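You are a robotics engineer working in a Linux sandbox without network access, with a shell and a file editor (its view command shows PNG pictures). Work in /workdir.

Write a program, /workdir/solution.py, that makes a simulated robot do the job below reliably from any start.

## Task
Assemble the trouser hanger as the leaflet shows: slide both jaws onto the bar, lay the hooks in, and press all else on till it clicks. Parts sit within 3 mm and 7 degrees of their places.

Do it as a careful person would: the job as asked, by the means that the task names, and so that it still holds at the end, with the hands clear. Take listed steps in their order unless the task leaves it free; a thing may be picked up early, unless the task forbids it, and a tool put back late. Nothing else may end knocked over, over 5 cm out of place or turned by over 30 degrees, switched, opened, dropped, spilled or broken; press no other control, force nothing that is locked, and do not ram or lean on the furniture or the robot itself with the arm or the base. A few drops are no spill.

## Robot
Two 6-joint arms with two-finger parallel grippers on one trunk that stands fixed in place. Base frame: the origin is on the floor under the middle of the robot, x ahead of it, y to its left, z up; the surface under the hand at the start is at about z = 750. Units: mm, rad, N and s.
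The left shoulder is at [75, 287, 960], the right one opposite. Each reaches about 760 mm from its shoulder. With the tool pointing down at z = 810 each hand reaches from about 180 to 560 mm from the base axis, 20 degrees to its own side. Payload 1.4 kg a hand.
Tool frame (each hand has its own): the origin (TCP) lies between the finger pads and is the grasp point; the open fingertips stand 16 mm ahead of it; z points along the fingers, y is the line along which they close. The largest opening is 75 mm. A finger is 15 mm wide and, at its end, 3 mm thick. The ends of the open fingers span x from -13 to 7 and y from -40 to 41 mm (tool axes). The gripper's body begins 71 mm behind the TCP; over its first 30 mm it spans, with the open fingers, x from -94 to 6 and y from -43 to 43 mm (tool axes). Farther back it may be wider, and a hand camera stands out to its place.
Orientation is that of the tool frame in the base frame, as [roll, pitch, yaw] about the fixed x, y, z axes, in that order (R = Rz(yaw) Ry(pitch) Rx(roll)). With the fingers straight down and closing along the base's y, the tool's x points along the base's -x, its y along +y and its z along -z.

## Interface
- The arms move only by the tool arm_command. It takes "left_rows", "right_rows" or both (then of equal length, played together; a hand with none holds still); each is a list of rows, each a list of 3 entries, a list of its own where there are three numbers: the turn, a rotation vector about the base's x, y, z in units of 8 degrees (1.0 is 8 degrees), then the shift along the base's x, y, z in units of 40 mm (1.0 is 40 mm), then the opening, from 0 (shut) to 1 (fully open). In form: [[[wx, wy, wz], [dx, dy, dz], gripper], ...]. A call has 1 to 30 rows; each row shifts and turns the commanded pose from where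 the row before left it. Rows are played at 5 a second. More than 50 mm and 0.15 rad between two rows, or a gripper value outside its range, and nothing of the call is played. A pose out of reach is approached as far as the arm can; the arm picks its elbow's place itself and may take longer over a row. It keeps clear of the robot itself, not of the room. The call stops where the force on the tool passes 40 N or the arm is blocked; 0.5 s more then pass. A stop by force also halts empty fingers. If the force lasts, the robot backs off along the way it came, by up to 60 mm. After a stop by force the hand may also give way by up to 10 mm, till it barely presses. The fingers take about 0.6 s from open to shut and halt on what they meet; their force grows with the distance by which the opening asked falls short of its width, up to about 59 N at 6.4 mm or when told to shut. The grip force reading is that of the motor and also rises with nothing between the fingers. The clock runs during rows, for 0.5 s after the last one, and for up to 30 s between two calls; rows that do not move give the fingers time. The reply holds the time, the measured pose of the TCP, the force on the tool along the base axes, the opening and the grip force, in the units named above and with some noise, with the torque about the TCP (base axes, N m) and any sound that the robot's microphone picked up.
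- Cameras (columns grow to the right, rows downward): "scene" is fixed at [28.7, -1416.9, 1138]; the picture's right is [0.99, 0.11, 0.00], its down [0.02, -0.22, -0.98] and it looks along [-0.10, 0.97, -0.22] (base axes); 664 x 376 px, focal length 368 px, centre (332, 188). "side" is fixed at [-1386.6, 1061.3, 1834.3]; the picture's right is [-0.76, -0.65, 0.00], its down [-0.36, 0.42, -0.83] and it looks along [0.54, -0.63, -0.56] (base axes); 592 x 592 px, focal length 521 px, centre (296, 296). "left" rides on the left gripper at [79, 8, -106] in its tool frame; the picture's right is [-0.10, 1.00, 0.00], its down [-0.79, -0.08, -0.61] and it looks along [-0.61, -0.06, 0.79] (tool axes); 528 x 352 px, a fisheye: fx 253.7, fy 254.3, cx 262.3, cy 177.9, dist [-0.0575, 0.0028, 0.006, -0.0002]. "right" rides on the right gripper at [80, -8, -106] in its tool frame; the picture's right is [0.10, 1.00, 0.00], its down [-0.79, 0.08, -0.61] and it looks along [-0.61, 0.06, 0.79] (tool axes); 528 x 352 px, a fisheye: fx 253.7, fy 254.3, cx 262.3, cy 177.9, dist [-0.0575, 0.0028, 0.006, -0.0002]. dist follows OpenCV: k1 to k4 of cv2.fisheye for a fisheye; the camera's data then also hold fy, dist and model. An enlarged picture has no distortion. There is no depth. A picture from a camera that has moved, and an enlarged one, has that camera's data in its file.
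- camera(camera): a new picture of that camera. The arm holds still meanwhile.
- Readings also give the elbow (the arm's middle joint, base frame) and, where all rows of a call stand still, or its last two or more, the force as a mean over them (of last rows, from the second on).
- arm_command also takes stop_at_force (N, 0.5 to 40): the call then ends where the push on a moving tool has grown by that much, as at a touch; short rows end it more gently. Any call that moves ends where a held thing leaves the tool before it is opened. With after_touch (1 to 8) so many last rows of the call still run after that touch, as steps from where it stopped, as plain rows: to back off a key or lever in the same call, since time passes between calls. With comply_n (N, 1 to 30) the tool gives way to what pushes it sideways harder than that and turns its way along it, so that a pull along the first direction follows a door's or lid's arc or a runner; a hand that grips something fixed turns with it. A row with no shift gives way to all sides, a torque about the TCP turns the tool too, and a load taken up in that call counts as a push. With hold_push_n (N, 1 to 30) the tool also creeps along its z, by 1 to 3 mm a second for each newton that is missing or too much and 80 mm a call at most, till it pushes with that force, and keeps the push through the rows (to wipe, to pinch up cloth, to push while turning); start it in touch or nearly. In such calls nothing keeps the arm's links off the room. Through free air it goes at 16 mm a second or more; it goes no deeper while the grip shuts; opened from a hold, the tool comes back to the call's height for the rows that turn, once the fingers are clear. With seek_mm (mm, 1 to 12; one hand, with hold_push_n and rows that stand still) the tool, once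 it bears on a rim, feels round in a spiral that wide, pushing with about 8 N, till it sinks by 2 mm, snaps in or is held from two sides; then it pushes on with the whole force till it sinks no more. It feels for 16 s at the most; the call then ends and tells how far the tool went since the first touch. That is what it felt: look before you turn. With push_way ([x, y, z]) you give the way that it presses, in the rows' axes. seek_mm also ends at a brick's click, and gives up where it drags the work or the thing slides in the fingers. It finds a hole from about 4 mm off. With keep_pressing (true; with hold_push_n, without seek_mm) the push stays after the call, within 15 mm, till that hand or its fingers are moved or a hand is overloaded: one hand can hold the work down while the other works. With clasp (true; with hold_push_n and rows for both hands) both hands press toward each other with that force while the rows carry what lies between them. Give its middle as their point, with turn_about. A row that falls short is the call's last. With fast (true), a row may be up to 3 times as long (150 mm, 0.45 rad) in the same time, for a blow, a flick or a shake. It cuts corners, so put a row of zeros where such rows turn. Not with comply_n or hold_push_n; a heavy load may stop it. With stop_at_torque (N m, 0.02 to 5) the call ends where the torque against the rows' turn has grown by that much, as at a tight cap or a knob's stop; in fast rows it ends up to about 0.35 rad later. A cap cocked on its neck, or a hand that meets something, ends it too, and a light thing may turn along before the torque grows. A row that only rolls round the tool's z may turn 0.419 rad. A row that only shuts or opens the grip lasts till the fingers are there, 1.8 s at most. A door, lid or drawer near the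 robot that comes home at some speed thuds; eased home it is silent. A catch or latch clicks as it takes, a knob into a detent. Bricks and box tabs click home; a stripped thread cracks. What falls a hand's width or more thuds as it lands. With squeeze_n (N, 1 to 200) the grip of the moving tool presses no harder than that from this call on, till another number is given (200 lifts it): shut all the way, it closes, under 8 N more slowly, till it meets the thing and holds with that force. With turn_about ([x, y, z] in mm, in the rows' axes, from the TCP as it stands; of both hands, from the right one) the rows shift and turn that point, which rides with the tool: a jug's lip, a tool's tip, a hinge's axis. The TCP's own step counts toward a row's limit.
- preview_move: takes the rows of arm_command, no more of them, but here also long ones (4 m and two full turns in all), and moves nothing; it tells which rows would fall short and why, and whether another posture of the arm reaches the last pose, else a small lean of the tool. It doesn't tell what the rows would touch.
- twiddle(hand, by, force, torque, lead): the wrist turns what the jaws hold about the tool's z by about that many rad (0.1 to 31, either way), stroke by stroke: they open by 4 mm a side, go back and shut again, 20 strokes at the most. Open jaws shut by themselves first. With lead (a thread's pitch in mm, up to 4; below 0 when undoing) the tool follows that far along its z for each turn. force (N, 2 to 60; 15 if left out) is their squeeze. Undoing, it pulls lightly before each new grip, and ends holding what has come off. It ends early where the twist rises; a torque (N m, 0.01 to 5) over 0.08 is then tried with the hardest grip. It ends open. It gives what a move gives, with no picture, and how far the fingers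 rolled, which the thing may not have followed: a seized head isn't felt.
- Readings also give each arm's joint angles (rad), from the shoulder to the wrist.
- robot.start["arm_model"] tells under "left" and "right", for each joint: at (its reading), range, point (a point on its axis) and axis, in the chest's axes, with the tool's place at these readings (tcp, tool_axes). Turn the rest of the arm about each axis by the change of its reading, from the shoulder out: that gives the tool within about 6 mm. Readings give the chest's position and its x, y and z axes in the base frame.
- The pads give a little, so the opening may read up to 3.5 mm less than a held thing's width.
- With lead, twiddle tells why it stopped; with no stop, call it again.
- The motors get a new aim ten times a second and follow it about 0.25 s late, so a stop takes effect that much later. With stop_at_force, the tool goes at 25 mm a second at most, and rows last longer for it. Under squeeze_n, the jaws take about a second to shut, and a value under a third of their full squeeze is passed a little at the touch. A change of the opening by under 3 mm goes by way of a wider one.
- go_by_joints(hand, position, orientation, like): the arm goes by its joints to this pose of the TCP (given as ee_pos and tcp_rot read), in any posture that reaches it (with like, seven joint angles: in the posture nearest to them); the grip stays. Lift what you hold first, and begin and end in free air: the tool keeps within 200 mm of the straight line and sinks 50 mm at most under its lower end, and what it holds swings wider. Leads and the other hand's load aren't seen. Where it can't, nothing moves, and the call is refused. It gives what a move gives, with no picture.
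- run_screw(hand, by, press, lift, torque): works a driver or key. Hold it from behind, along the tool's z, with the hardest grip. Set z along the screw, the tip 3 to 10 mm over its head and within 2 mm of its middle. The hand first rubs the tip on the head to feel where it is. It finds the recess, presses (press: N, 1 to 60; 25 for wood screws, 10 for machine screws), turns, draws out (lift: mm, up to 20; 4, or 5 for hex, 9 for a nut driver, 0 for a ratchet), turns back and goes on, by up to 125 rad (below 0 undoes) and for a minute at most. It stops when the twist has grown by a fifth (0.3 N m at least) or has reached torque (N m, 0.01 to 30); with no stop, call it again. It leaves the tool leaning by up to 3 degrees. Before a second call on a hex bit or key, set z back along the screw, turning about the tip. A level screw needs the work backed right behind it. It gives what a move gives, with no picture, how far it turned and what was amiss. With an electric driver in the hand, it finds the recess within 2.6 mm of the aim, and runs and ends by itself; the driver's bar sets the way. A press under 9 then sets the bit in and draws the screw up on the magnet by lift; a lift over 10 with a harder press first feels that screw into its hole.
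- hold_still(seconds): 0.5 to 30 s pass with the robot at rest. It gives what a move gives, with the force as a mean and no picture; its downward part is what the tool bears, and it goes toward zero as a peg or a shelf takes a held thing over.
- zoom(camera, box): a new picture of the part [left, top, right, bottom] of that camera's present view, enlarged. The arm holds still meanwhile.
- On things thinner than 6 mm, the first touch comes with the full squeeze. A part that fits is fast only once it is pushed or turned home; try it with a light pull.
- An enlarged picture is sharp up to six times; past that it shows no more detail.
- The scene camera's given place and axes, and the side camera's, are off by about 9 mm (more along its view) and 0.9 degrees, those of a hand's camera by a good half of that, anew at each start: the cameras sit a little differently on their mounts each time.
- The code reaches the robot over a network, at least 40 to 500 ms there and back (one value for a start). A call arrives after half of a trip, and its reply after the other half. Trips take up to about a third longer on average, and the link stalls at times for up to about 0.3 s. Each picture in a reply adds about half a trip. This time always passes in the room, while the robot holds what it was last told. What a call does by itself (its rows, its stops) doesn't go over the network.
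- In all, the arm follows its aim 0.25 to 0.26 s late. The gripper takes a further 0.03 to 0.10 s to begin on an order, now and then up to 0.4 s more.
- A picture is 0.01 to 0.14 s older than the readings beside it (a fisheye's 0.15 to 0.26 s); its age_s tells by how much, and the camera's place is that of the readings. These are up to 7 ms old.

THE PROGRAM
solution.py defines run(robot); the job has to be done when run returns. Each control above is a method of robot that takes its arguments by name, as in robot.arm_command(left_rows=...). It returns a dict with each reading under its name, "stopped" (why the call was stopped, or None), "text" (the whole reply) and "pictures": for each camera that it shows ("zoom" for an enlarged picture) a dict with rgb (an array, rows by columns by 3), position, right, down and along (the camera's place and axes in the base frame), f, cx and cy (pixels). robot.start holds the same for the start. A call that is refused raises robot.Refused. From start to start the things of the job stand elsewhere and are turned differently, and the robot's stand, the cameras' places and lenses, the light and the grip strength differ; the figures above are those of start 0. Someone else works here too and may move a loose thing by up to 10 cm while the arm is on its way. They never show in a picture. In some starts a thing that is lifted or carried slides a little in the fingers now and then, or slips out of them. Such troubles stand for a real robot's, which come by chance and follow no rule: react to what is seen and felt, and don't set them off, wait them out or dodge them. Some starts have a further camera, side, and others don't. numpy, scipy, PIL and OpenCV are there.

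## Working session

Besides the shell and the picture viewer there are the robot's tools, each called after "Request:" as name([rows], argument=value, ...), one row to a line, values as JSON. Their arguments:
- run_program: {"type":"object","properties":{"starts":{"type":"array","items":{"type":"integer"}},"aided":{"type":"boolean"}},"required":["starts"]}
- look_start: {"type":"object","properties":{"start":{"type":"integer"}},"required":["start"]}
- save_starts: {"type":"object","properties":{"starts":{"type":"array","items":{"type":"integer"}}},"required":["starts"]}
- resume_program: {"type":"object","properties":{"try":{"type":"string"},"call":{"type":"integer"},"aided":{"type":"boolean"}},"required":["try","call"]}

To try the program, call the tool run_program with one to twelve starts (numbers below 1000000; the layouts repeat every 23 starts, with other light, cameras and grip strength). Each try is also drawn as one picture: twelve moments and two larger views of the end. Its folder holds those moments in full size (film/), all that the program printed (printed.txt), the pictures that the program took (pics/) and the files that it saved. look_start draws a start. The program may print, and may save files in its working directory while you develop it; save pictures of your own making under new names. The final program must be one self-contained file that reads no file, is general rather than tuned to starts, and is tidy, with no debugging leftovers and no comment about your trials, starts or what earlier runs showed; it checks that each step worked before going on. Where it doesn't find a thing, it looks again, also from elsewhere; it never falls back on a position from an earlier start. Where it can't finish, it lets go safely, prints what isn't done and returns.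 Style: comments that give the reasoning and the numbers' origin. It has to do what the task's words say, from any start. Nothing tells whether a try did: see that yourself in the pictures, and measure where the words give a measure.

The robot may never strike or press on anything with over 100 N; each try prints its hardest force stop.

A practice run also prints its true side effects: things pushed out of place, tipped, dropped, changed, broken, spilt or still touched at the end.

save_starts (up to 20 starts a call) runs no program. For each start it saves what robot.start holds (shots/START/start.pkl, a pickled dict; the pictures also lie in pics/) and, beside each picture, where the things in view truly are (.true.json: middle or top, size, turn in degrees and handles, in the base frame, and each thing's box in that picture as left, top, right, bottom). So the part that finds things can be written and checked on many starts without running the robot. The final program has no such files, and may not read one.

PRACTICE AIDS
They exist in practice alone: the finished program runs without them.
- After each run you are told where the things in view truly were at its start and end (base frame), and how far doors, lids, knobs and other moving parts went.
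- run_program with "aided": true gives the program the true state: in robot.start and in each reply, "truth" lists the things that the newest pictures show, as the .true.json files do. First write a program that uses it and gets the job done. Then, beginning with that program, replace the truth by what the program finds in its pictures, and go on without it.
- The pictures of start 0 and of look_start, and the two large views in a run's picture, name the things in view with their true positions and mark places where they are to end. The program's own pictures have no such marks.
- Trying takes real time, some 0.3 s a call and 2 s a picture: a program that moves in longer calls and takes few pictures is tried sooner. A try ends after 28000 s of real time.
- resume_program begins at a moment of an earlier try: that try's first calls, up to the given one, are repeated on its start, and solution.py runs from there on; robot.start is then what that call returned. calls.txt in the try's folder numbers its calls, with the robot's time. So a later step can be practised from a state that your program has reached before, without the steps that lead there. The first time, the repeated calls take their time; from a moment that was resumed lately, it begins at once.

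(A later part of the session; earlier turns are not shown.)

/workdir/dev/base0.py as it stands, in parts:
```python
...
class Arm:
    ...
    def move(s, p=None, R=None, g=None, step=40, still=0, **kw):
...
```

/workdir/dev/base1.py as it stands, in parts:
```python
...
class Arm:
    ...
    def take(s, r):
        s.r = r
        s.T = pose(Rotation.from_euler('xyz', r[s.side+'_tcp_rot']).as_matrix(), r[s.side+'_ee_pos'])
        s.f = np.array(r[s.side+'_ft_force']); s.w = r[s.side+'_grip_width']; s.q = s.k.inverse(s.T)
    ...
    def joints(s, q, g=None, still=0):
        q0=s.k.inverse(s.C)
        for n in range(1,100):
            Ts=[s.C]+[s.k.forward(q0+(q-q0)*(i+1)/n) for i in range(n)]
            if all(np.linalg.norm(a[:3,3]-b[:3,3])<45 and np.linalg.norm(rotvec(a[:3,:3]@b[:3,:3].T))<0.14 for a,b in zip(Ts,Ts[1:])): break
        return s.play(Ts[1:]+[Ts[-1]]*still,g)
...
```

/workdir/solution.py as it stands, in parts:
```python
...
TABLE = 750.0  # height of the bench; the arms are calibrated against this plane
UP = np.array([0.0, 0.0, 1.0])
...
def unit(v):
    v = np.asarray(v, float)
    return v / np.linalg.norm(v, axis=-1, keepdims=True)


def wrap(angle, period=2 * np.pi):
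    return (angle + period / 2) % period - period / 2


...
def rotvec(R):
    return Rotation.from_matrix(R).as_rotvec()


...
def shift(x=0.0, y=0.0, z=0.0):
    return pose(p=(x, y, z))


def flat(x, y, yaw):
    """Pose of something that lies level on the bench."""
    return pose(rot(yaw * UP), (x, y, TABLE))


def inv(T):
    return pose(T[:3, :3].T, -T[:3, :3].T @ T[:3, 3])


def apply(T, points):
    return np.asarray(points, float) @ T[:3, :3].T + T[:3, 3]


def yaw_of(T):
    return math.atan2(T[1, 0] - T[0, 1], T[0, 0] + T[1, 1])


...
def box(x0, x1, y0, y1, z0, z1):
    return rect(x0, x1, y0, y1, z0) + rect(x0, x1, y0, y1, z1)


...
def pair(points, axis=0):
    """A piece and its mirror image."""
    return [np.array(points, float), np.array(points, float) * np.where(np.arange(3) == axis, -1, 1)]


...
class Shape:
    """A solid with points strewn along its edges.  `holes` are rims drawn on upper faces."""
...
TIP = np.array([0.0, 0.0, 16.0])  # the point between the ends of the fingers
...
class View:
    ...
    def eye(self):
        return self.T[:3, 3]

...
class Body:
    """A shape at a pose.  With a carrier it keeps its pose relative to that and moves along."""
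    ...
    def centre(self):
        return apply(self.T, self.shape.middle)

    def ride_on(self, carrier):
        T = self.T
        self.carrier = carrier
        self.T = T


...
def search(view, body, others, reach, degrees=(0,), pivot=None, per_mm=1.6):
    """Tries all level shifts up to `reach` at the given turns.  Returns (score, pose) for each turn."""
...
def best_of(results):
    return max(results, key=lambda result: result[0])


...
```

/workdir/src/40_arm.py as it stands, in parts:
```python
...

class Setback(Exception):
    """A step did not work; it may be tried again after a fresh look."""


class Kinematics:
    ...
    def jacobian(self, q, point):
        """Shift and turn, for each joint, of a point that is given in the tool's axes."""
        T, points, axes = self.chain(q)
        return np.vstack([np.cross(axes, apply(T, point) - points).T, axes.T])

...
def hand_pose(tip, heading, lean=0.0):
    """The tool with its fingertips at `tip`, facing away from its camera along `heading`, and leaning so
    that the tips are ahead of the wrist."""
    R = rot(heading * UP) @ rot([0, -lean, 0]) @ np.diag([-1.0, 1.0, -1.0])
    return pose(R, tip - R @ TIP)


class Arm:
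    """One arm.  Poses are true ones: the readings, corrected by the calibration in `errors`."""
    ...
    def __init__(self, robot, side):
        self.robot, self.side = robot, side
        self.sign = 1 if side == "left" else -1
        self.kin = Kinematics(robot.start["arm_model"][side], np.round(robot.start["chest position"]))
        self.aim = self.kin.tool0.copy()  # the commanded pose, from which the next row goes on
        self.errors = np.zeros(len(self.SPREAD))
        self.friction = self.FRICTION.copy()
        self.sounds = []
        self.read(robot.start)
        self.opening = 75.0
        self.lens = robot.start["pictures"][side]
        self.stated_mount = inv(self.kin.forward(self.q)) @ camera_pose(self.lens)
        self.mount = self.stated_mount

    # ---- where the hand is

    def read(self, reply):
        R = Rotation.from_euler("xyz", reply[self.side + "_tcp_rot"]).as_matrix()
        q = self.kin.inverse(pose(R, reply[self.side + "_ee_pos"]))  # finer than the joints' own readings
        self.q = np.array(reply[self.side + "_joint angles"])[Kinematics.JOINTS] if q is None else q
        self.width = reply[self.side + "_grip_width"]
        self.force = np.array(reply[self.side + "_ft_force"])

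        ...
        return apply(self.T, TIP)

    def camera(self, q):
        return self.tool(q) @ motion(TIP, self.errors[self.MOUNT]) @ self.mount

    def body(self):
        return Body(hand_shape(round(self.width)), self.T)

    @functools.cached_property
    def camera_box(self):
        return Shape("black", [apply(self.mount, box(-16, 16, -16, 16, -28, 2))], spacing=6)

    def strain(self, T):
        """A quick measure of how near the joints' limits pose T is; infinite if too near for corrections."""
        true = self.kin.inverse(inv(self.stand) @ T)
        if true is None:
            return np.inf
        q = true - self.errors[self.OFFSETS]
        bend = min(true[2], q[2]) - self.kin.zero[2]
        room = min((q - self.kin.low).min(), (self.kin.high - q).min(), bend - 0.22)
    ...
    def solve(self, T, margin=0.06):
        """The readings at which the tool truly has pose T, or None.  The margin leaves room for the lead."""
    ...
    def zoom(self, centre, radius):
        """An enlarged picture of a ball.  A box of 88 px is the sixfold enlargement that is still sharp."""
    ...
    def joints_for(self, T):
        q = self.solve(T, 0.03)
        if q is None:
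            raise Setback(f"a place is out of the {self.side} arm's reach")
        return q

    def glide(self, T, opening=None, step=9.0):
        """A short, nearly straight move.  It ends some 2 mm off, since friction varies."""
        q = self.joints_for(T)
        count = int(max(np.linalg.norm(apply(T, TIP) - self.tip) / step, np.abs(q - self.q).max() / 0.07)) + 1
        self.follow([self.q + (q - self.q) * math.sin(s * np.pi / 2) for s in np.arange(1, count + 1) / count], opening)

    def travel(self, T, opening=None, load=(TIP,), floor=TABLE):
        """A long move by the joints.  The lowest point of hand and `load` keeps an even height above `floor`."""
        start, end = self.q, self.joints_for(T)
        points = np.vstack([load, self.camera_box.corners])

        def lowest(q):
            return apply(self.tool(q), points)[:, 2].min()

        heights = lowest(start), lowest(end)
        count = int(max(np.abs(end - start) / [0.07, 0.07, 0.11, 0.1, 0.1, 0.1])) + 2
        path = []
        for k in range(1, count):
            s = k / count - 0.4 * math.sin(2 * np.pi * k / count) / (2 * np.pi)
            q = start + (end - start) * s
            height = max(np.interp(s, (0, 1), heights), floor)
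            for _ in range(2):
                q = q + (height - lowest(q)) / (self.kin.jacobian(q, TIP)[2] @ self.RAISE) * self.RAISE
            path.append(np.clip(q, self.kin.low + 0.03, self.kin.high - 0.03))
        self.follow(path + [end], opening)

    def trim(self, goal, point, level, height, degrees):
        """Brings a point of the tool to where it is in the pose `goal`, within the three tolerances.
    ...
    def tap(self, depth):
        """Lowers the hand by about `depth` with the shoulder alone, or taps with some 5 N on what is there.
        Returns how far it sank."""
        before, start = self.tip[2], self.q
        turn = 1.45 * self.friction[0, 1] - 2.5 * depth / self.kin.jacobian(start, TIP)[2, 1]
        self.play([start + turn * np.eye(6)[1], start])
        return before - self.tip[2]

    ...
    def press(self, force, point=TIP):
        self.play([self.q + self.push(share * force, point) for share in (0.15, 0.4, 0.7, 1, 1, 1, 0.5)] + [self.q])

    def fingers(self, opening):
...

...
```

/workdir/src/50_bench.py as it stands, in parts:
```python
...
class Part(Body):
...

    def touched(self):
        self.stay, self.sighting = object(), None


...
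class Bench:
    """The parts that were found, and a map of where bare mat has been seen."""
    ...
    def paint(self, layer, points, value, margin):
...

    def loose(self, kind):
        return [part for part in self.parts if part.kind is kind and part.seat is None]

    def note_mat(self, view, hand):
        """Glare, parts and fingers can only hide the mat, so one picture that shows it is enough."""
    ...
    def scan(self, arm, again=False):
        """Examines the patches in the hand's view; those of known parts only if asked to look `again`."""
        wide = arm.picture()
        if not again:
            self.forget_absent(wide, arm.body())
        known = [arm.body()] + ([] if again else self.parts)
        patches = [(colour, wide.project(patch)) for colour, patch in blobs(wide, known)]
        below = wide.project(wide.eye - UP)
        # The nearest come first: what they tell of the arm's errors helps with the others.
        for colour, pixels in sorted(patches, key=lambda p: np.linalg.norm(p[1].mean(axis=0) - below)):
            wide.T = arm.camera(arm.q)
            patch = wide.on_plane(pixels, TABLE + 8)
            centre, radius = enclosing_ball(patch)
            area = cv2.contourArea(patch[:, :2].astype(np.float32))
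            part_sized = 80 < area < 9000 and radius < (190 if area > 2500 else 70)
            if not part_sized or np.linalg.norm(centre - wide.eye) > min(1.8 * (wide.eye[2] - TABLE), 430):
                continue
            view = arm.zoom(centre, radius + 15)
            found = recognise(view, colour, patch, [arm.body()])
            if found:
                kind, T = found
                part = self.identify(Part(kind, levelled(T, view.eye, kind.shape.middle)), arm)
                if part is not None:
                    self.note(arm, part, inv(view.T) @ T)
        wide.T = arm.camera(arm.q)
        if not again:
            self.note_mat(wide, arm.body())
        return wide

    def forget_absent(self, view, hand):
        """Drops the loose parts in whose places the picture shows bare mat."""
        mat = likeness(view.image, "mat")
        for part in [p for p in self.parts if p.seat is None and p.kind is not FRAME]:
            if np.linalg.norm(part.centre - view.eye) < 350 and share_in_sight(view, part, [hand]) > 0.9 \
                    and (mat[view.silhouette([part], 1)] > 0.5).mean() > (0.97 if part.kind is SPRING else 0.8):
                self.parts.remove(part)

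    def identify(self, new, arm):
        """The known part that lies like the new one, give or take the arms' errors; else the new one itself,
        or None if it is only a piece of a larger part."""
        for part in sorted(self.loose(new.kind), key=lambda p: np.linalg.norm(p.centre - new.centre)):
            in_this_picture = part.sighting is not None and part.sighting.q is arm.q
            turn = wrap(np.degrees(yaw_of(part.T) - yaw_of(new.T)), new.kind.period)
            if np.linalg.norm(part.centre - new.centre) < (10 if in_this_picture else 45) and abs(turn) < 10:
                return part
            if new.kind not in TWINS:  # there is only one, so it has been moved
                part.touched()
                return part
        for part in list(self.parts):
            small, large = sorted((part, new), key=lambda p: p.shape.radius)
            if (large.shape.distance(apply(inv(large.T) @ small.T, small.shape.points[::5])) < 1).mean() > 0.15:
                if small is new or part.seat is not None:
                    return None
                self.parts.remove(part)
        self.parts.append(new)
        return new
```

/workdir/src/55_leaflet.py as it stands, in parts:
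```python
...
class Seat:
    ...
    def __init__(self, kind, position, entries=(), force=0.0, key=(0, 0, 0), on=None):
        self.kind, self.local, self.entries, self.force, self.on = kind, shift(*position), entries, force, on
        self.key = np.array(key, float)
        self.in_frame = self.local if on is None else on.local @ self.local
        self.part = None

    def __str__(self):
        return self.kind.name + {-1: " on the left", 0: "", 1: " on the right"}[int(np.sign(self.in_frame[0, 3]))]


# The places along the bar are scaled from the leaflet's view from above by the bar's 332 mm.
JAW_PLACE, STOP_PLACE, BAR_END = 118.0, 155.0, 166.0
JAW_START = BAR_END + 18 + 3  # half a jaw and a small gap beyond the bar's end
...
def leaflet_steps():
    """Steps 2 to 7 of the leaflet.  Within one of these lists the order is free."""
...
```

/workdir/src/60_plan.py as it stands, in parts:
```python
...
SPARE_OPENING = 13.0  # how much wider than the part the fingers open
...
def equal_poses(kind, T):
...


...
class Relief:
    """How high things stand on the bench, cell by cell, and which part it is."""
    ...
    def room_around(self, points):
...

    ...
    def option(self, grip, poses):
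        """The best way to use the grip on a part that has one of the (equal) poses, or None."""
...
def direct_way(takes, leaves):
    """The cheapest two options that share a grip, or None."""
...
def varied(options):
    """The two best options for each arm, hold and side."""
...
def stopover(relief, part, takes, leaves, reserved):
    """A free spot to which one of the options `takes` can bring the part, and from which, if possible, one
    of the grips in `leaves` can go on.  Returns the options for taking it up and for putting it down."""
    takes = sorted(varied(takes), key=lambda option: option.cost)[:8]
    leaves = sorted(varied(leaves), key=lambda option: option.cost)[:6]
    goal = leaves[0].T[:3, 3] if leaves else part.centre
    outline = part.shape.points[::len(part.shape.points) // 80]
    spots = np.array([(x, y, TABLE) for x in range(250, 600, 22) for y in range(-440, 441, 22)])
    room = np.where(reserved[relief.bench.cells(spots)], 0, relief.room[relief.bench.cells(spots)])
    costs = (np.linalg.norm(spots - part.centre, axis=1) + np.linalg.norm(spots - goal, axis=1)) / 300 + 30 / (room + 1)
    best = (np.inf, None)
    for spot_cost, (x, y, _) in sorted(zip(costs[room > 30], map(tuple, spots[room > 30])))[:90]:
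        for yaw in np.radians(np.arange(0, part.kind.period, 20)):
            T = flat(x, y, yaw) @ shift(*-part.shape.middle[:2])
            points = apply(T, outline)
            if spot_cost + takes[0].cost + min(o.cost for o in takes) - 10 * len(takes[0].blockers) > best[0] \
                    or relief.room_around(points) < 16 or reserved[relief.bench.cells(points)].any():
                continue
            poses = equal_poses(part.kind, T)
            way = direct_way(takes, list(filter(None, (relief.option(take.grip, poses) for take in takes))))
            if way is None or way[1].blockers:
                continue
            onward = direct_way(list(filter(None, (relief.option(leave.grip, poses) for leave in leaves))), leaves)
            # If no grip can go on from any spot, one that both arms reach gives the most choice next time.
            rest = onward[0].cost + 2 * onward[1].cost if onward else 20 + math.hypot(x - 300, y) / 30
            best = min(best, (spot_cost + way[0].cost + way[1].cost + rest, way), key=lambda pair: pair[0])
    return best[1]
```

```bash
cd /workdir && python3 - <<'E'
import re
p='src/50_bench.py'; s=open(p).read()
s=s.replace('''        return [part for part in self.parts if part.kind is kind and part.seat is None]
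''','''        return [part for part in self.parts if part.kind is kind and part.carrier is None]

    def missing(self):
        return [kind for kind in KINDS if sum(part.kind is kind for part in self.parts) < 1 + (kind in TWINS)]
''')
s=s.replace('''min(1.8 * (wide.eye[2] - TABLE), 430):
                continue
''','''min(1.8 * (wide.eye[2] - TABLE), 430):
                continue
            if not (again or self.missing() or np.linalg.norm((centre - arm.tip)[:2]) < radius + 50):
                continue
''')
s=s.replace("if p.seat is None and p.kind is not FRAME]:","if p.carrier is None and p.kind is not FRAME]:")
s=s.replace("if small is new or part.seat is not None:","if small is new or part.carrier is not None:")
s=s.replace('''    def touched(self):
        self.stay, self.sighting = object(), None
''','''    def __str__(self):
        return self.kind.name

    def touched(self):
        self.stay, self.sighting = object(), None
''')
open(p,'w').write(s)

p='src/40_arm.py'; s=open(p).read()
s=s.replace('''    def glide(self''','''    def above(self, T, height):
        """Pose T raised, and drawn in a little if the arm is at full stretch."""
        inward = unit((self.kin.shoulder - T[:3, 3])[:2])
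        poses = [shift(*inward * back, height) @ T for back in (0, 5, 10, 20, 40)]
        return next((T for T in poses if self.solve(T, 0.1) is not None), poses[0])

    def glide(self''')
s=s.replace('''        self.mount = self.stated_mount

''','''        self.set_mount(self.stated_mount)

''')
s=s.replace('''    @functools.cached_property
    def camera_box(self):
        return Shape("black", [apply(self.mount, box(-16, 16, -16, 16, -28, 2))], spacing=6)
''','''    def set_mount(self, T):
        self.mount = T
        self.camera_box = Shape("black", [apply(T, box(-16, 16, -16, 16, -28, 2))], spacing=6)
''')
s=s.replace('''    def travel(self, T, opening=None, load=(TIP,), floor=TABLE):
        """A long move by the joints.  The lowest point of hand and `load` keeps an even height above `floor`."""
        start, end = self.q, self.joints_for(T)
        points = np.vstack([load, self.camera_box.corners])

        def lowest(q):
            return apply(self.tool(q), points)[:, 2].min()

        heights = lowest(start), lowest(end)
''','''    def lowest(self, T):
        """The height above the bench of the lowest point of hand and load, with the tool at pose T."""
        load = [apply(self.load.local, self.load.shape.corners)] if self.load else []
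        return apply(T, np.vstack([TIP, self.camera_box.corners, *load]))[:, 2].min() - TABLE

    def rise(self, height=CARRY):
        if self.lowest(self.T) < height - 4:
            self.glide(self.above(self.T, height - self.lowest(self.T)))

    def travel(self, T, opening=None):
        """Goes by the joints to pose T or, if that is low, to carrying height above it."""
        self.rise()
        T = self.above(T, max(0, CARRY - self.lowest(T)))
        start, end = self.q, self.joints_for(T)
        heights = self.lowest(self.T), self.lowest(T)
''')
s=s.replace('''            height = max(np.interp(s, (0, 1), heights), floor)
            for _ in range(2):
                q = q + (height - lowest(q)) / (self.kin.jacobian(q, TIP)[2] @ self.RAISE) * self.RAISE
''','''            for _ in range(2):
                rate = self.kin.jacobian(q, TIP)[2] @ self.RAISE
                q = q + (np.interp(s, (0, 1), heights) - self.lowest(self.tool(q))) / rate * self.RAISE
''')
s=s.replace('''        self.sounds = []
''','''        self.sounds = []
        self.load = None
''')
s=s.replace('''class Setback''','''CARRY = 36.0  # parts are carried so low, 12 mm over the tallest, that one that slips has no far way to fall


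class Setback''')
open(p,'w').write(s)

p='src/60_plan.py'; s=open(p).read()
s=s.replace('''            if spot_cost + takes[0].cost + min(o.cost for o in takes) - 10 * len(takes[0].blockers) > best[0] \\
                    or relief''','''            if spot_cost + least > best[0] or relief''')
s=s.replace('''    best = (np.inf, None)
    for spot_cost''','''    least = takes[0].cost + (2 * leaves[0].cost if leaves else 20) + 1.5  # hardly any spot costs less
    best = (np.inf, None)
    for spot_cost''')
s+='''

def footprints(seat):
    """Outlines, in the frame's axes, of the room that a seat takes, with a jaw's way onto the bar."""
    return np.vstack([apply(T, seat.kind.shape.corners) for T in seat.stations])


def site_cost(relief, T, seats, limit=np.inf):
    """How awkward the seats are for the arms if the frame has pose T; infinite if that is no place for it."""
    outline = np.vstack([FRAME.shape.corners] + [footprints(seat) for seat in seats])
    cost = 0.0 if relief.room_around(apply(T, outline)) > 12 else np.inf
    for seat in seats:
        for station in seat.stations:
            if cost < limit:
                options = relief.options(seat.kind, T @ station, seating=True)
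                cost += options[0].cost if options else np.inf
    return cost


def choose_site(bench, frame, seats):
    """Where to assemble: the frame's present pose unless another one is so much better as to be worth a move."""
    relief = Relief(bench, without=bench.parts)
    takes = varied(relief.options(FRAME, frame.T))
    loose = [part for part in bench.parts if part.carrier is None and part is not frame]
    best = (site_cost(relief, frame.T, seats), frame.T)
    for x, y, yaw in itertools.product(range(320, 441, 30), (0, -35, 35), (-90, 90, -100, 100, -80, 80)):
        T = flat(x, y, np.radians(yaw))
        way = direct_way(takes, list(filter(None, (relief.option(take.grip, [T]) for take in takes))))
        if way:
            cost = 2 + (way[0].cost + way[1].cost) / 4 + 1.5 * len(in_the_way(loose, frame_outlines(T)))
            best = min(best, (cost + site_cost(relief, T, seats, best[0] - cost), T), key=lambda pair: pair[0])
    if best[0] == np.inf:
        raise Setback("no place to assemble the hanger")
    return best[1]


def frame_outlines(T):
    return [apply(T, piece) for piece in FRAME.shape.pieces]


def in_the_way(parts, outlines, gap=9.0):
    """The parts that, seen from above, come nearer than `gap` to one of the convex outlines."""
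    hulls = [ConvexHull(outline[:, :2]).equations for outline in outlines]
    return [part for part in parts if any(
        (apply(part.T, part.shape.points[::4])[:, :2] @ h[:, :2].T + h[:, 2]).max(axis=1).min() < gap for h in hulls)]
'''
open(p,'w').write(s)

p='src/55_leaflet.py'; s=open(p).read()
s=s.replace('''        self.part = None

''','''        self.stations = [self.in_frame]  # the poses, in the frame's axes, to which a hand brings the part
        if kind is JAW:
            self.stations.insert(0, shift(math.copysign(JAW_START, position[0])))
        self.part = None

''')
open(p,'w').write(s)
E
cat > src/70_handling.py <<'E'
# --------------------------------------------------------------------------------------
# Handling: looking round, taking a part up and putting it down
# --------------------------------------------------------------------------------------

# Fingertips' place, heading and lean (degrees) of the left hand; the right one mirrors them.  Together the
# views show all of the bench that the arms can reach, most of it twice, and the postures are varied enough
# to calibrate the arms.
SURVEY = [((330, 70, 920), -20, 0), ((260, 200, 900), 10, 0), ((340, 250, 900), 40, 0), ((400, 170, 850), 65, 5),
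          ((490, 250, 880), 30, 5), ((560, 250, 920), 30, 25), ((450, 310, 880), -40, 0)]
PARKED = ((230, 460, 900), 45, 0)


def mirrored(arm, tip, heading, lean):
    return hand_pose(np.array(tip) * [1, arm.sign, 1], arm.sign * np.radians(heading), np.radians(lean))


def nearest_equal(kind, T, like):
    return min(equal_poses(kind, T), key=lambda equal: abs(wrap(yaw_of(equal) - yaw_of(like))))


class Handling:
    def __init__(self, robot):
        self.arms = [Arm(robot, side) for side in ("left", "right")]
        self.bench = Bench(self.arms)

    def park(self, arm):
        T = mirrored(arm, *PARKED)
        if np.linalg.norm(arm.T[:3, 3] - T[:3, 3]) > 40:
            arm.travel(T)

    def go(self, arm, T, opening=None):
        """Only one arm is over the work at a time."""
        self.park(self.arms[arm is self.arms[0]])
        arm.travel(T, opening)

    def survey(self):
        views = []
        for arm in self.arms:
            best = 0.0
            for station in SURVEY:
                self.go(arm, mirrored(arm, *station), 75 if best < 0.88 else 0)
                if best < 0.88:
                    share, mount = find_fingertips(arm)
                    if share > max(best, 0.5):
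                        best = share
                        arm.set_mount(mount)
                views.append((arm, arm.q, arm.body().shape, self.bench.scan(arm, again=True)))
        for arm, q, hand, view in views:
            view.T = arm.camera(q)
            self.bench.note_mat(view, Body(hand, arm.tool(q)))

    def locate(self, arm, part, reach=10):
        """Takes a close look at a part that lies on the bench."""
        view = arm.zoom(part.centre, part.shape.radius + reach)
        body = Body(part.shape, part.T)
        others = [arm.body()] + [other for other in self.bench.parts if other is not part]
        turns = np.arange(-2, 3) * min(3, 100 / part.shape.radius)
        body.T = best_of(search(view, body, others, reach, turns))[1]
        if fit(view, body, others, [6, 6, 6, 1.5, 1.5, 5]).share < 0.55:
            arm.rise(110)
            self.bench.lose(part)
            self.bench.scan(arm)
            raise Setback(f"the {part} is no longer where it was")
        self.bench.note(arm, part, inv(view.T) @ body.T)

    def pick(self, part, option):
        arm, hold, _, tool = option.grip
        self.go(arm, option.T @ tool, hold.width + SPARE_OPENING)
        self.locate(arm, part)
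        T = nearest_equal(part.kind, part.T, option.T)
        arm.glide(shift(z=2) @ T @ tool)
        self.locate(arm, part, 5)
        part.T = nearest_equal(part.kind, part.T, option.T)
        arm.trim(part.T @ tool, TIP, 0.8, 0.7, 1.5)
        arm.fingers(0)
        part.touched()
        if abs(arm.width - hold.width) > 5:
            self.release(arm, hold.width)
            raise Setback(f"the fingers missed the {part}")
        part.ride_on(arm)
        arm.load = part
        part.local = shift(y=-apply(part.local, hold[:3])[1]) @ part.local  # closing has centred it
        arm.rise()
        self.check_load(arm, arm.zoom(part.centre, part.shape.radius + 5))

    def check_load(self, arm, view):
        """Finds how the part sits in the fingers."""
        part = arm.load
        result = fit(view, part, [arm.body()] + self.bench.parts, [1.5, 1.5, 0.4, 2, 2, 3], apply(inv(part.local), TIP))
        if arm.width < 2 or result.share < 0.4:
            raise Setback(f"the {part} has slipped")

    def release(self, arm, width):
        arm.fingers(width + SPARE_OPENING)
        if arm.load:
            arm.load.ride_on(None)
            arm.load = None
        arm.rise()

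    def put(self, option):
        arm = option.grip.arm
        part = arm.load
        tool = option.T @ inv(part.local)
        self.go(arm, tool)
        arm.glide(shift(z=1.5) @ tool)
        arm.trim(shift(z=1.5) @ tool, TIP, 1.5, 2, 1.5)
        while arm.lowest(arm.T) > -3 and arm.tap(1.5) > 0.5:
            pass
        self.release(arm, option.grip.hold.width)
        self.locate(arm, part)
E
cat > src/75_fitting.py <<'E'
# --------------------------------------------------------------------------------------
# Fitting a part to the hanger
# --------------------------------------------------------------------------------------

class Fitting(Handling):
    @property
    def frame(self):
        return self.bench.loose(FRAME)[0]

    def base_of(self, seat):
        return self.frame if seat.on is None else seat.on.part

    def sight(self, view, arm, body, point, reach):
        """Locates a body that rests level, most exactly near one of its points."""
        others = [arm.body()] + self.bench.parts
        x, y, _ = apply(body.T, point)
        body.T = flat(x, y, yaw_of(body.T)) @ shift(*-np.asarray(point[:2]))
        if reach:
            body.T = best_of(search(view, body, others, reach, (-2, 0, 2), point))[1]
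        result = fit(view, body, others, [3, 3, 0.3, 0.5, 0.5, 3], point)
        if result.share < 0.45:
            raise Setback(f"the {body} is no longer where it was")

    def look_at(self, arm, seat, reach=0):
        base = self.base_of(seat)
        point = apply(seat.local, seat.key)
        view = arm.zoom(apply(base.T, point) + 10 * UP, 42)
        self.sight(view, arm, base, point, reach)
        if arm.load:
            self.check_load(arm, view)
        return view

    def insert(self, seat, option):
        arm = option.grip.arm
        part, base = arm.load, self.base_of(seat)
        part.T = part.T @ inv(option.T) @ self.frame.T @ seat.in_frame

        def tool(height):
            return base.T @ seat.local @ shift(z=height) @ inv(part.local)

        def offset():
            return apply(inv(base.T @ seat.local) @ part.T, seat.key) - seat.key

        self.go(arm, tool(seat.entries[0]))
        self.frame.touched()
        self.look_at(arm, seat, 8)
        for entry in seat.entries:
            if offset()[2] > entry + 5:
                arm.glide(tool(entry + 3))
            for _ in range(2):
                self.look_at(arm, seat)
                note('aligned?', offset())
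                key = apply(part.local, seat.key)
                drift = arm.kin.jacobian(arm.q, key)[:3, 1]
                arm.trim(shift(*drift / drift[2] * 1.5) @ tool(entry), key, 0.3, 0.6, 0.7)
            self.look_at(arm, seat)
            note('aligned', offset())
            stuck = 0
            while offset()[2] > entry - 2.5 and stuck < 2:
                stuck += arm.tap(1.2) < 0.3
                note('tap', offset())
        self.look_at(arm, seat)
        note('entered', offset())
        if stuck < 2 and offset()[2] > 2:
            arm.glide(tool(0), step=3)
            self.look_at(arm, seat)
            note('glided', offset())
        arm.sounds.clear()
        for force in (5, 10, 15, 20, 25, 30) if seat.force else (3,):
            arm.press(force)
            note('pressed', force, offset(), arm.sounds)
            if arm.sounds:
                break
        self.look_at(arm, seat)
        note('after', offset())
        arm.fingers(option.grip.hold.width + 8)
        arm.load = None
        part.ride_on(base)
        arm.rise()
        view = self.look_at(arm, seat, 4)
        fit(view, part, [arm.body()] + self.bench.parts, [0.5, 0.5, 3, 3, 3, 3], seat.key)
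        note('released', offset(), np.degrees(rotvec(part.local[:3, :3])))
        seat.part, part.seat = part, seat

    def slide_on(self, seat, option):
        arm = option.grip.arm
        jaw, frame = arm.load, self.frame
        side = np.sign(seat.local[0, 3])
        end = (side * 150, 0, 6)

        def tool(x, z=0.0):
            return frame.T @ shift(side * x, 0, z) @ grip

        grip = inv(jaw.local)
        self.go(arm, tool(JAW_START))
        frame.touched()
        for reach in (8, 0):
            view = arm.zoom(apply(frame.T, (side * 160, -10, 10)), 60)
            self.sight(view, arm, frame, end, reach)
            self.check_load(arm, view)
            grip = inv(jaw.local)
            if reach:
                arm.glide(tool(JAW_START + 2, 2))
        arm.trim(tool(JAW_START, 1), TIP, 0.7, 0.6, 1)
        arm.tap(1)
        arm.fingers(option.grip.hold.width + 4)
        arm.load = None
        jaw.ride_on(frame)
        for x in (172, 150, 128, 120, 118):
            arm.glide(tool(x - 2, 1), step=4)
            jaw.local = shift(side * x)
            view = arm.zoom(apply(frame.T, (side * x, -10, 10)), 70)
            self.sight(view, arm, jaw, (0, 0, 6), 8)
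            jaw.ride_on(None)
            self.sight(view, arm, frame, (side * 100, 0, 6), 25)
            jaw.ride_on(frame)
            note('jaw', x, jaw.local[:3, 3], np.degrees(yaw_of(jaw.local)), 'frame', frame.T[:3, 3], arm.sounds)
        arm.fingers(option.grip.hold.width + 13)
        arm.rise()
        seat.part, jaw.seat = jaw, seat
E
cat > src/80_job.py <<'E'
# --------------------------------------------------------------------------------------
# The job
# --------------------------------------------------------------------------------------

class Job(Fitting):
    def __init__(self, robot):
        super().__init__(robot)
        self.steps = leaflet_steps()
        self.seats = [seat for step in self.steps for seat in step]
        self.site = None

    def seat_for(self, part):
        """Of two like parts the left one goes to the left seat."""
        seats = sorted((seat for seat in self.seats if seat.kind is part.kind and seat.part is None),
                       key=lambda seat: (self.site @ seat.in_frame)[1, 3])
        parts = sorted(self.bench.loose(part.kind), key=lambda other: other.centre[1])
        return seats[min(parts.index(part), len(seats) - 1)]

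    def reserved(self):
        """The cells of the map that the hanger, and fingers at work on it, will need."""
        layer = np.zeros(self.bench.CELLS, np.uint8)
        for outline in frame_outlines(self.site) + [apply(self.site, footprints(seat)) for seat in self.seats]:
            self.bench.paint(layer, outline, 1, 24)
        return layer > 0

    def obstacles(self, outlines, but):
        return in_the_way([part for part in self.bench.parts
                           if part.carrier is None and part not in (self.frame, but)], outlines)

    def set_aside(self, part, waiting=()):
        """Moves a part to a free spot from which it can be seated, or first a part that hems it in."""
        relief = Relief(self.bench, [part])
        leaves = Relief(self.bench, self.bench.parts).options(
            part.kind, self.site @ self.seat_for(part).stations[0], seating=True)
        takes = [take for take in relief.options(part.kind, part.T) if not take.blockers & set(waiting)]
        way = stopover(relief, part, takes, leaves, self.reserved()) if takes else None
        if way is None:
            raise Setback(f"no way to move the {part}")
        if way[0].blockers:
            self.set_aside(next(iter(way[0].blockers)), (*waiting, part))
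        else:
            self.pick(part, way[0])
            self.put(way[1])

    def move_frame(self):
        frame = self.frame
        obstacles = self.obstacles(frame_outlines(self.site), frame)
        relief = Relief(self.bench, [part for part in self.bench.parts if part is frame or part.seat])
        way = direct_way(relief.options(FRAME, frame.T), relief.options(FRAME, self.site))
        if way is None:
            raise Setback("no way to move the frame")
        obstacles += way[0].blockers | way[1].blockers
        if obstacles:
            self.set_aside(obstacles[0])
        else:
            self.pick(frame, way[0])
            self.put(way[1])

    def advance(self, seat):
        """Does one handling that brings the seat nearer to being filled."""
        frame = self.frame
        if self.site is None:
            self.site = choose_site(self.bench, frame, [seat for seat in self.seats if seat.part is None])
        if np.abs(apply(frame.T, FRAME.shape.corners) - apply(self.site, FRAME.shape.corners)).max() > 15:
            return self.move_frame()
        self.site = frame.T
        part = next(part for part in self.bench.loose(seat.kind) if self.seat_for(part) is seat)
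        relief = Relief(self.bench, [part])
        leaves = relief.options(part.kind, frame.T @ seat.stations[0], seating=True)
        way = direct_way(relief.options(part.kind, part.T), leaves)
        obstacles = self.obstacles([apply(frame.T, footprints(seat))], part)
        if way is None or way[1].cost > leaves[0].cost + 1.5:
            return self.set_aside(part)
        obstacles += way[0].blockers | way[1].blockers
        if obstacles:
            return self.set_aside(obstacles[0])
        self.pick(part, way[0])
        (self.slide_on if seat.kind is JAW else self.insert)(seat, way[1])
        self.site = frame.T
E
cat > dev/dbg.py <<'E'
# ---- development harness: logging, checkpoints (never part of the final program)
import pickle,time,os,sys,traceback,json
np.set_printoptions(precision=2, suppress=True, linewidth=220)
CFG=globals().get('CFG',{})
class Spy:
    def __init__(s,robot): s._r=robot; s.start=robot.start; s.n=0; s.t=robot.start['time_s']; s.truth=robot.start.get('truth'); s.Refused=robot.Refused; s.calls=[]; s.pics=0
    def __getattr__(s,name):
        def f(**k):
            r=getattr(s._r,name)(**k); s.n+=1; s.t=r.get('time_s',s.t)
            if name in('zoom','camera'): s.pics+=1; s.truth=r.get('truth')
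            s.calls.append((s.n,name,sys._getframe(2).f_code.co_name,k,{a:b for a,b in r.items() if a not in('pictures','text')}))
            extra=[a for a in r if a not in s.start and a!='truth']
            if extra or r['stopped']: note('REPLY',{a:r[a] for a in extra},r['stopped'])
            return r
        return f
SPY=None; FITS=[]
def note(*a): print(f'[{SPY.n} p{SPY.pics} {SPY.t:.0f}s]',*[np.round(x,2) if isinstance(x,float) else x for x in a],flush=True)
_NAMES={id(k.shape):k.name for k in KINDS}
_TN={'frame':'white hanger frame','large hook':'large grey hook','small hook':'small grey hook','jaw':'blue hanger jaw','neck cover':'white neck cover','button':'red size button','pad':'black grip pad','lever':'white hanger lever','spring':'wide steel spring','end stop':'grey end stop'}
_fit=fit
def fit(view,body,others,slack,pivot=None,**k):
    T0=body.T.copy(); r=_fit(view,body,others,slack,pivot,**k); who=sys._getframe(1).f_code.co_name
    if who not in('find',) and id(body.shape) in _NAMES:
        d=inv(T0)@body.T; pv=body.shape.middle if pivot is None else np.asarray(pivot,float)
        FITS.append(dict(pic=SPY.pics,call=SPY.n,who=who,name=_NAMES[id(body.shape)],view=view.T.copy(),T0=T0,T=body.T.copy(),share=r.share,others=[(_NAMES.get(id(o.shape)) or float(2*np.abs(o.shape.pieces[0][:,1]).min()),o.T.copy()) for o in others if o is not body]))
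        if CFG.get('fits',1): note('   fit',who,_NAMES[id(body.shape)],f'{r.share:.2f}/{r.count}',apply(d,pv)-pv,np.degrees(rotvec(d[:3,:3])).round(1))
    return r
_ff=find_fingertips
def find_fingertips(arm):
    global fit
    keep,fit=fit,_fit
    try: r=_ff(arm)
    finally: fit=keep
    note('fingers',arm.side,float(r[0]),(r[1]@inv(arm.stated_mount))[:3,3]); return r
def _show(a):
    if isinstance(a,Option): return f'<{a.grip.arm.side} hold{tuple(np.round(a.grip.hold[:5],0).tolist())} lean {a.grip.lean} cost {a.cost:.1f} at {a.T[:2,3].round()} {np.degrees(yaw_of(a.T)):.0f}>'
    if isinstance(a,Arm): return a.side
    return str(a)
def _trace(cls,name):
    f=getattr(cls,name)
    def g(self,*a,**k): note('>>',name,*map(_show,a)); return f(self,*a,**k)
    setattr(cls,name,g)
for _n in('pick','put','insert','slide_on','set_aside','move_frame','drag','look_for','push_home','push_jaw','right','inspect'):
    if hasattr(Job,_n): _trace(Job,_n)
class _P(pickle.Pickler):
    def persistent_id(s,o):
        if isinstance(o,Spy): return 'robot'
        if isinstance(o,Kind): return 'k'+o.name
        if isinstance(o,Shape) and id(o) in _NAMES: return 's'+_NAMES[id(o)]
        if isinstance(o,type) and globals().get(o.__name__) is o: return 'c'+o.__name__
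class _U(pickle.Unpickler):
    def persistent_load(s,i):
        if i=='robot': return SPY
        if i[0]=='c': return globals()[i[1:]]
        k=next(k for k in KINDS if k.name==i[1:]); return k if i[0]=='k' else k.shape
def checkpoint(job):
    import gzip
    with gzip.open(f'ck_{SPY.t:.1f}.pkl','wb',1) as f: _P(f).dump((SPY.n,job))
    note('CHECKPOINT call',SPY.n,'cpu',round(time.process_time()))
def load_checkpoint(f):
    import gzip
    n,job=_U(gzip.open(f,'rb')).load()
    for old,new in zip(job.seats,[s for st in leaflet_steps() for s in st]):
        old.__dict__.update({k:v for k,v in new.__dict__.items() if k not in('part','on','clicked') or k not in old.__dict__})
    return n,job
_advance=Job.advance
def _adv(self,seat): checkpoint(self); note('==== advance',str(seat)); return _advance(self,seat)
Job.advance=_adv
def show_parts(job):
    for p in job.bench.parts: note('   part',str(p),p.centre,round(np.degrees(yaw_of(p.T))))
def run(robot):
    global SPY
    import glob
    SPY=Spy(robot); t0=time.time()
    try:
        if SPY.t>0:
            fs=glob.glob(f'/workdir/runs/{CFG["resume"]}/ck_*.pkl'); f=min(fs,key=lambda f:abs(float(f.split('ck_')[1][:-4])-SPY.t)); print('resume',f,SPY.t)
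            SPY.n,job=load_checkpoint(f)
        else:
            job=Job(SPY); job.survey(); show_parts(job); note('missing',[k.name for k in job.bench.missing()])
        main(job)
    except Exception: print(traceback.format_exc()[-900:])
    finally:
        pickle.dump(dict(fits=FITS,calls=SPY.calls,start={k:v for k,v in robot.start.items()}),open('data.pkl','wb')); print('real',round(time.time()-t0),'cpu',round(time.process_time()))
def main(job):
    for seat in job.seats:
        for _ in range(12):
            if seat.part is None: job.advance(seat)
E
cat > dev/build.py <<'E'
import sys,glob
src='\n\n'.join(open(f).read() for f in sorted(glob.glob('/workdir/src/*.py')))
cfg=dict(a.split('=') for a in sys.argv[1:] if '=' in a)
if cfg: src+=f'\nCFG={cfg!r}\n'
for extra in [a for a in sys.argv[1:] if '=' not in a]: src+='\n\n'+open(f'/workdir/dev/{extra}.py').read()
open('/workdir/solution.py','w').write(src); compile(src,'solution.py','exec'); print(len(src.splitlines()),'lines')
E
python3 - <<'E'
p='/workdir/src/50_bench.py'; s=open(p).read()
s=s.replace('''    def forget_absent(''','''    def lose(self, part):
        self.parts.remove(part)

    def forget_absent(''')
open(p,'w').write(s)
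p='/workdir/dev/dbg.py'; s=open(p).read()
s=s.replace("def note(*a): print(f'[{SPY.n} p{SPY.pics} {SPY.t:.0f}s]',*[np.round(x,2) if isinstance(x,float) else x for x in a],flush=True)",
"_LOG=open('log.txt','w') if 'OFFLINE' not in globals() else sys.stdout\ndef note(*a): print(f'[{SPY.n} p{SPY.pics} {SPY.t:.0f}s]',*[np.round(x,2) if isinstance(x,float) else x for x in a],flush=True,file=_LOG)")
open(p,'w').write(s)
E
cat > dev/t_survey.py <<'E'
def main(job): checkpoint(job); print(len(job.bench.parts),'missing',[k.name for k in job.bench.missing()])
E
python3 dev/build.py dbg t_survey
```

```text
1766 lines
```

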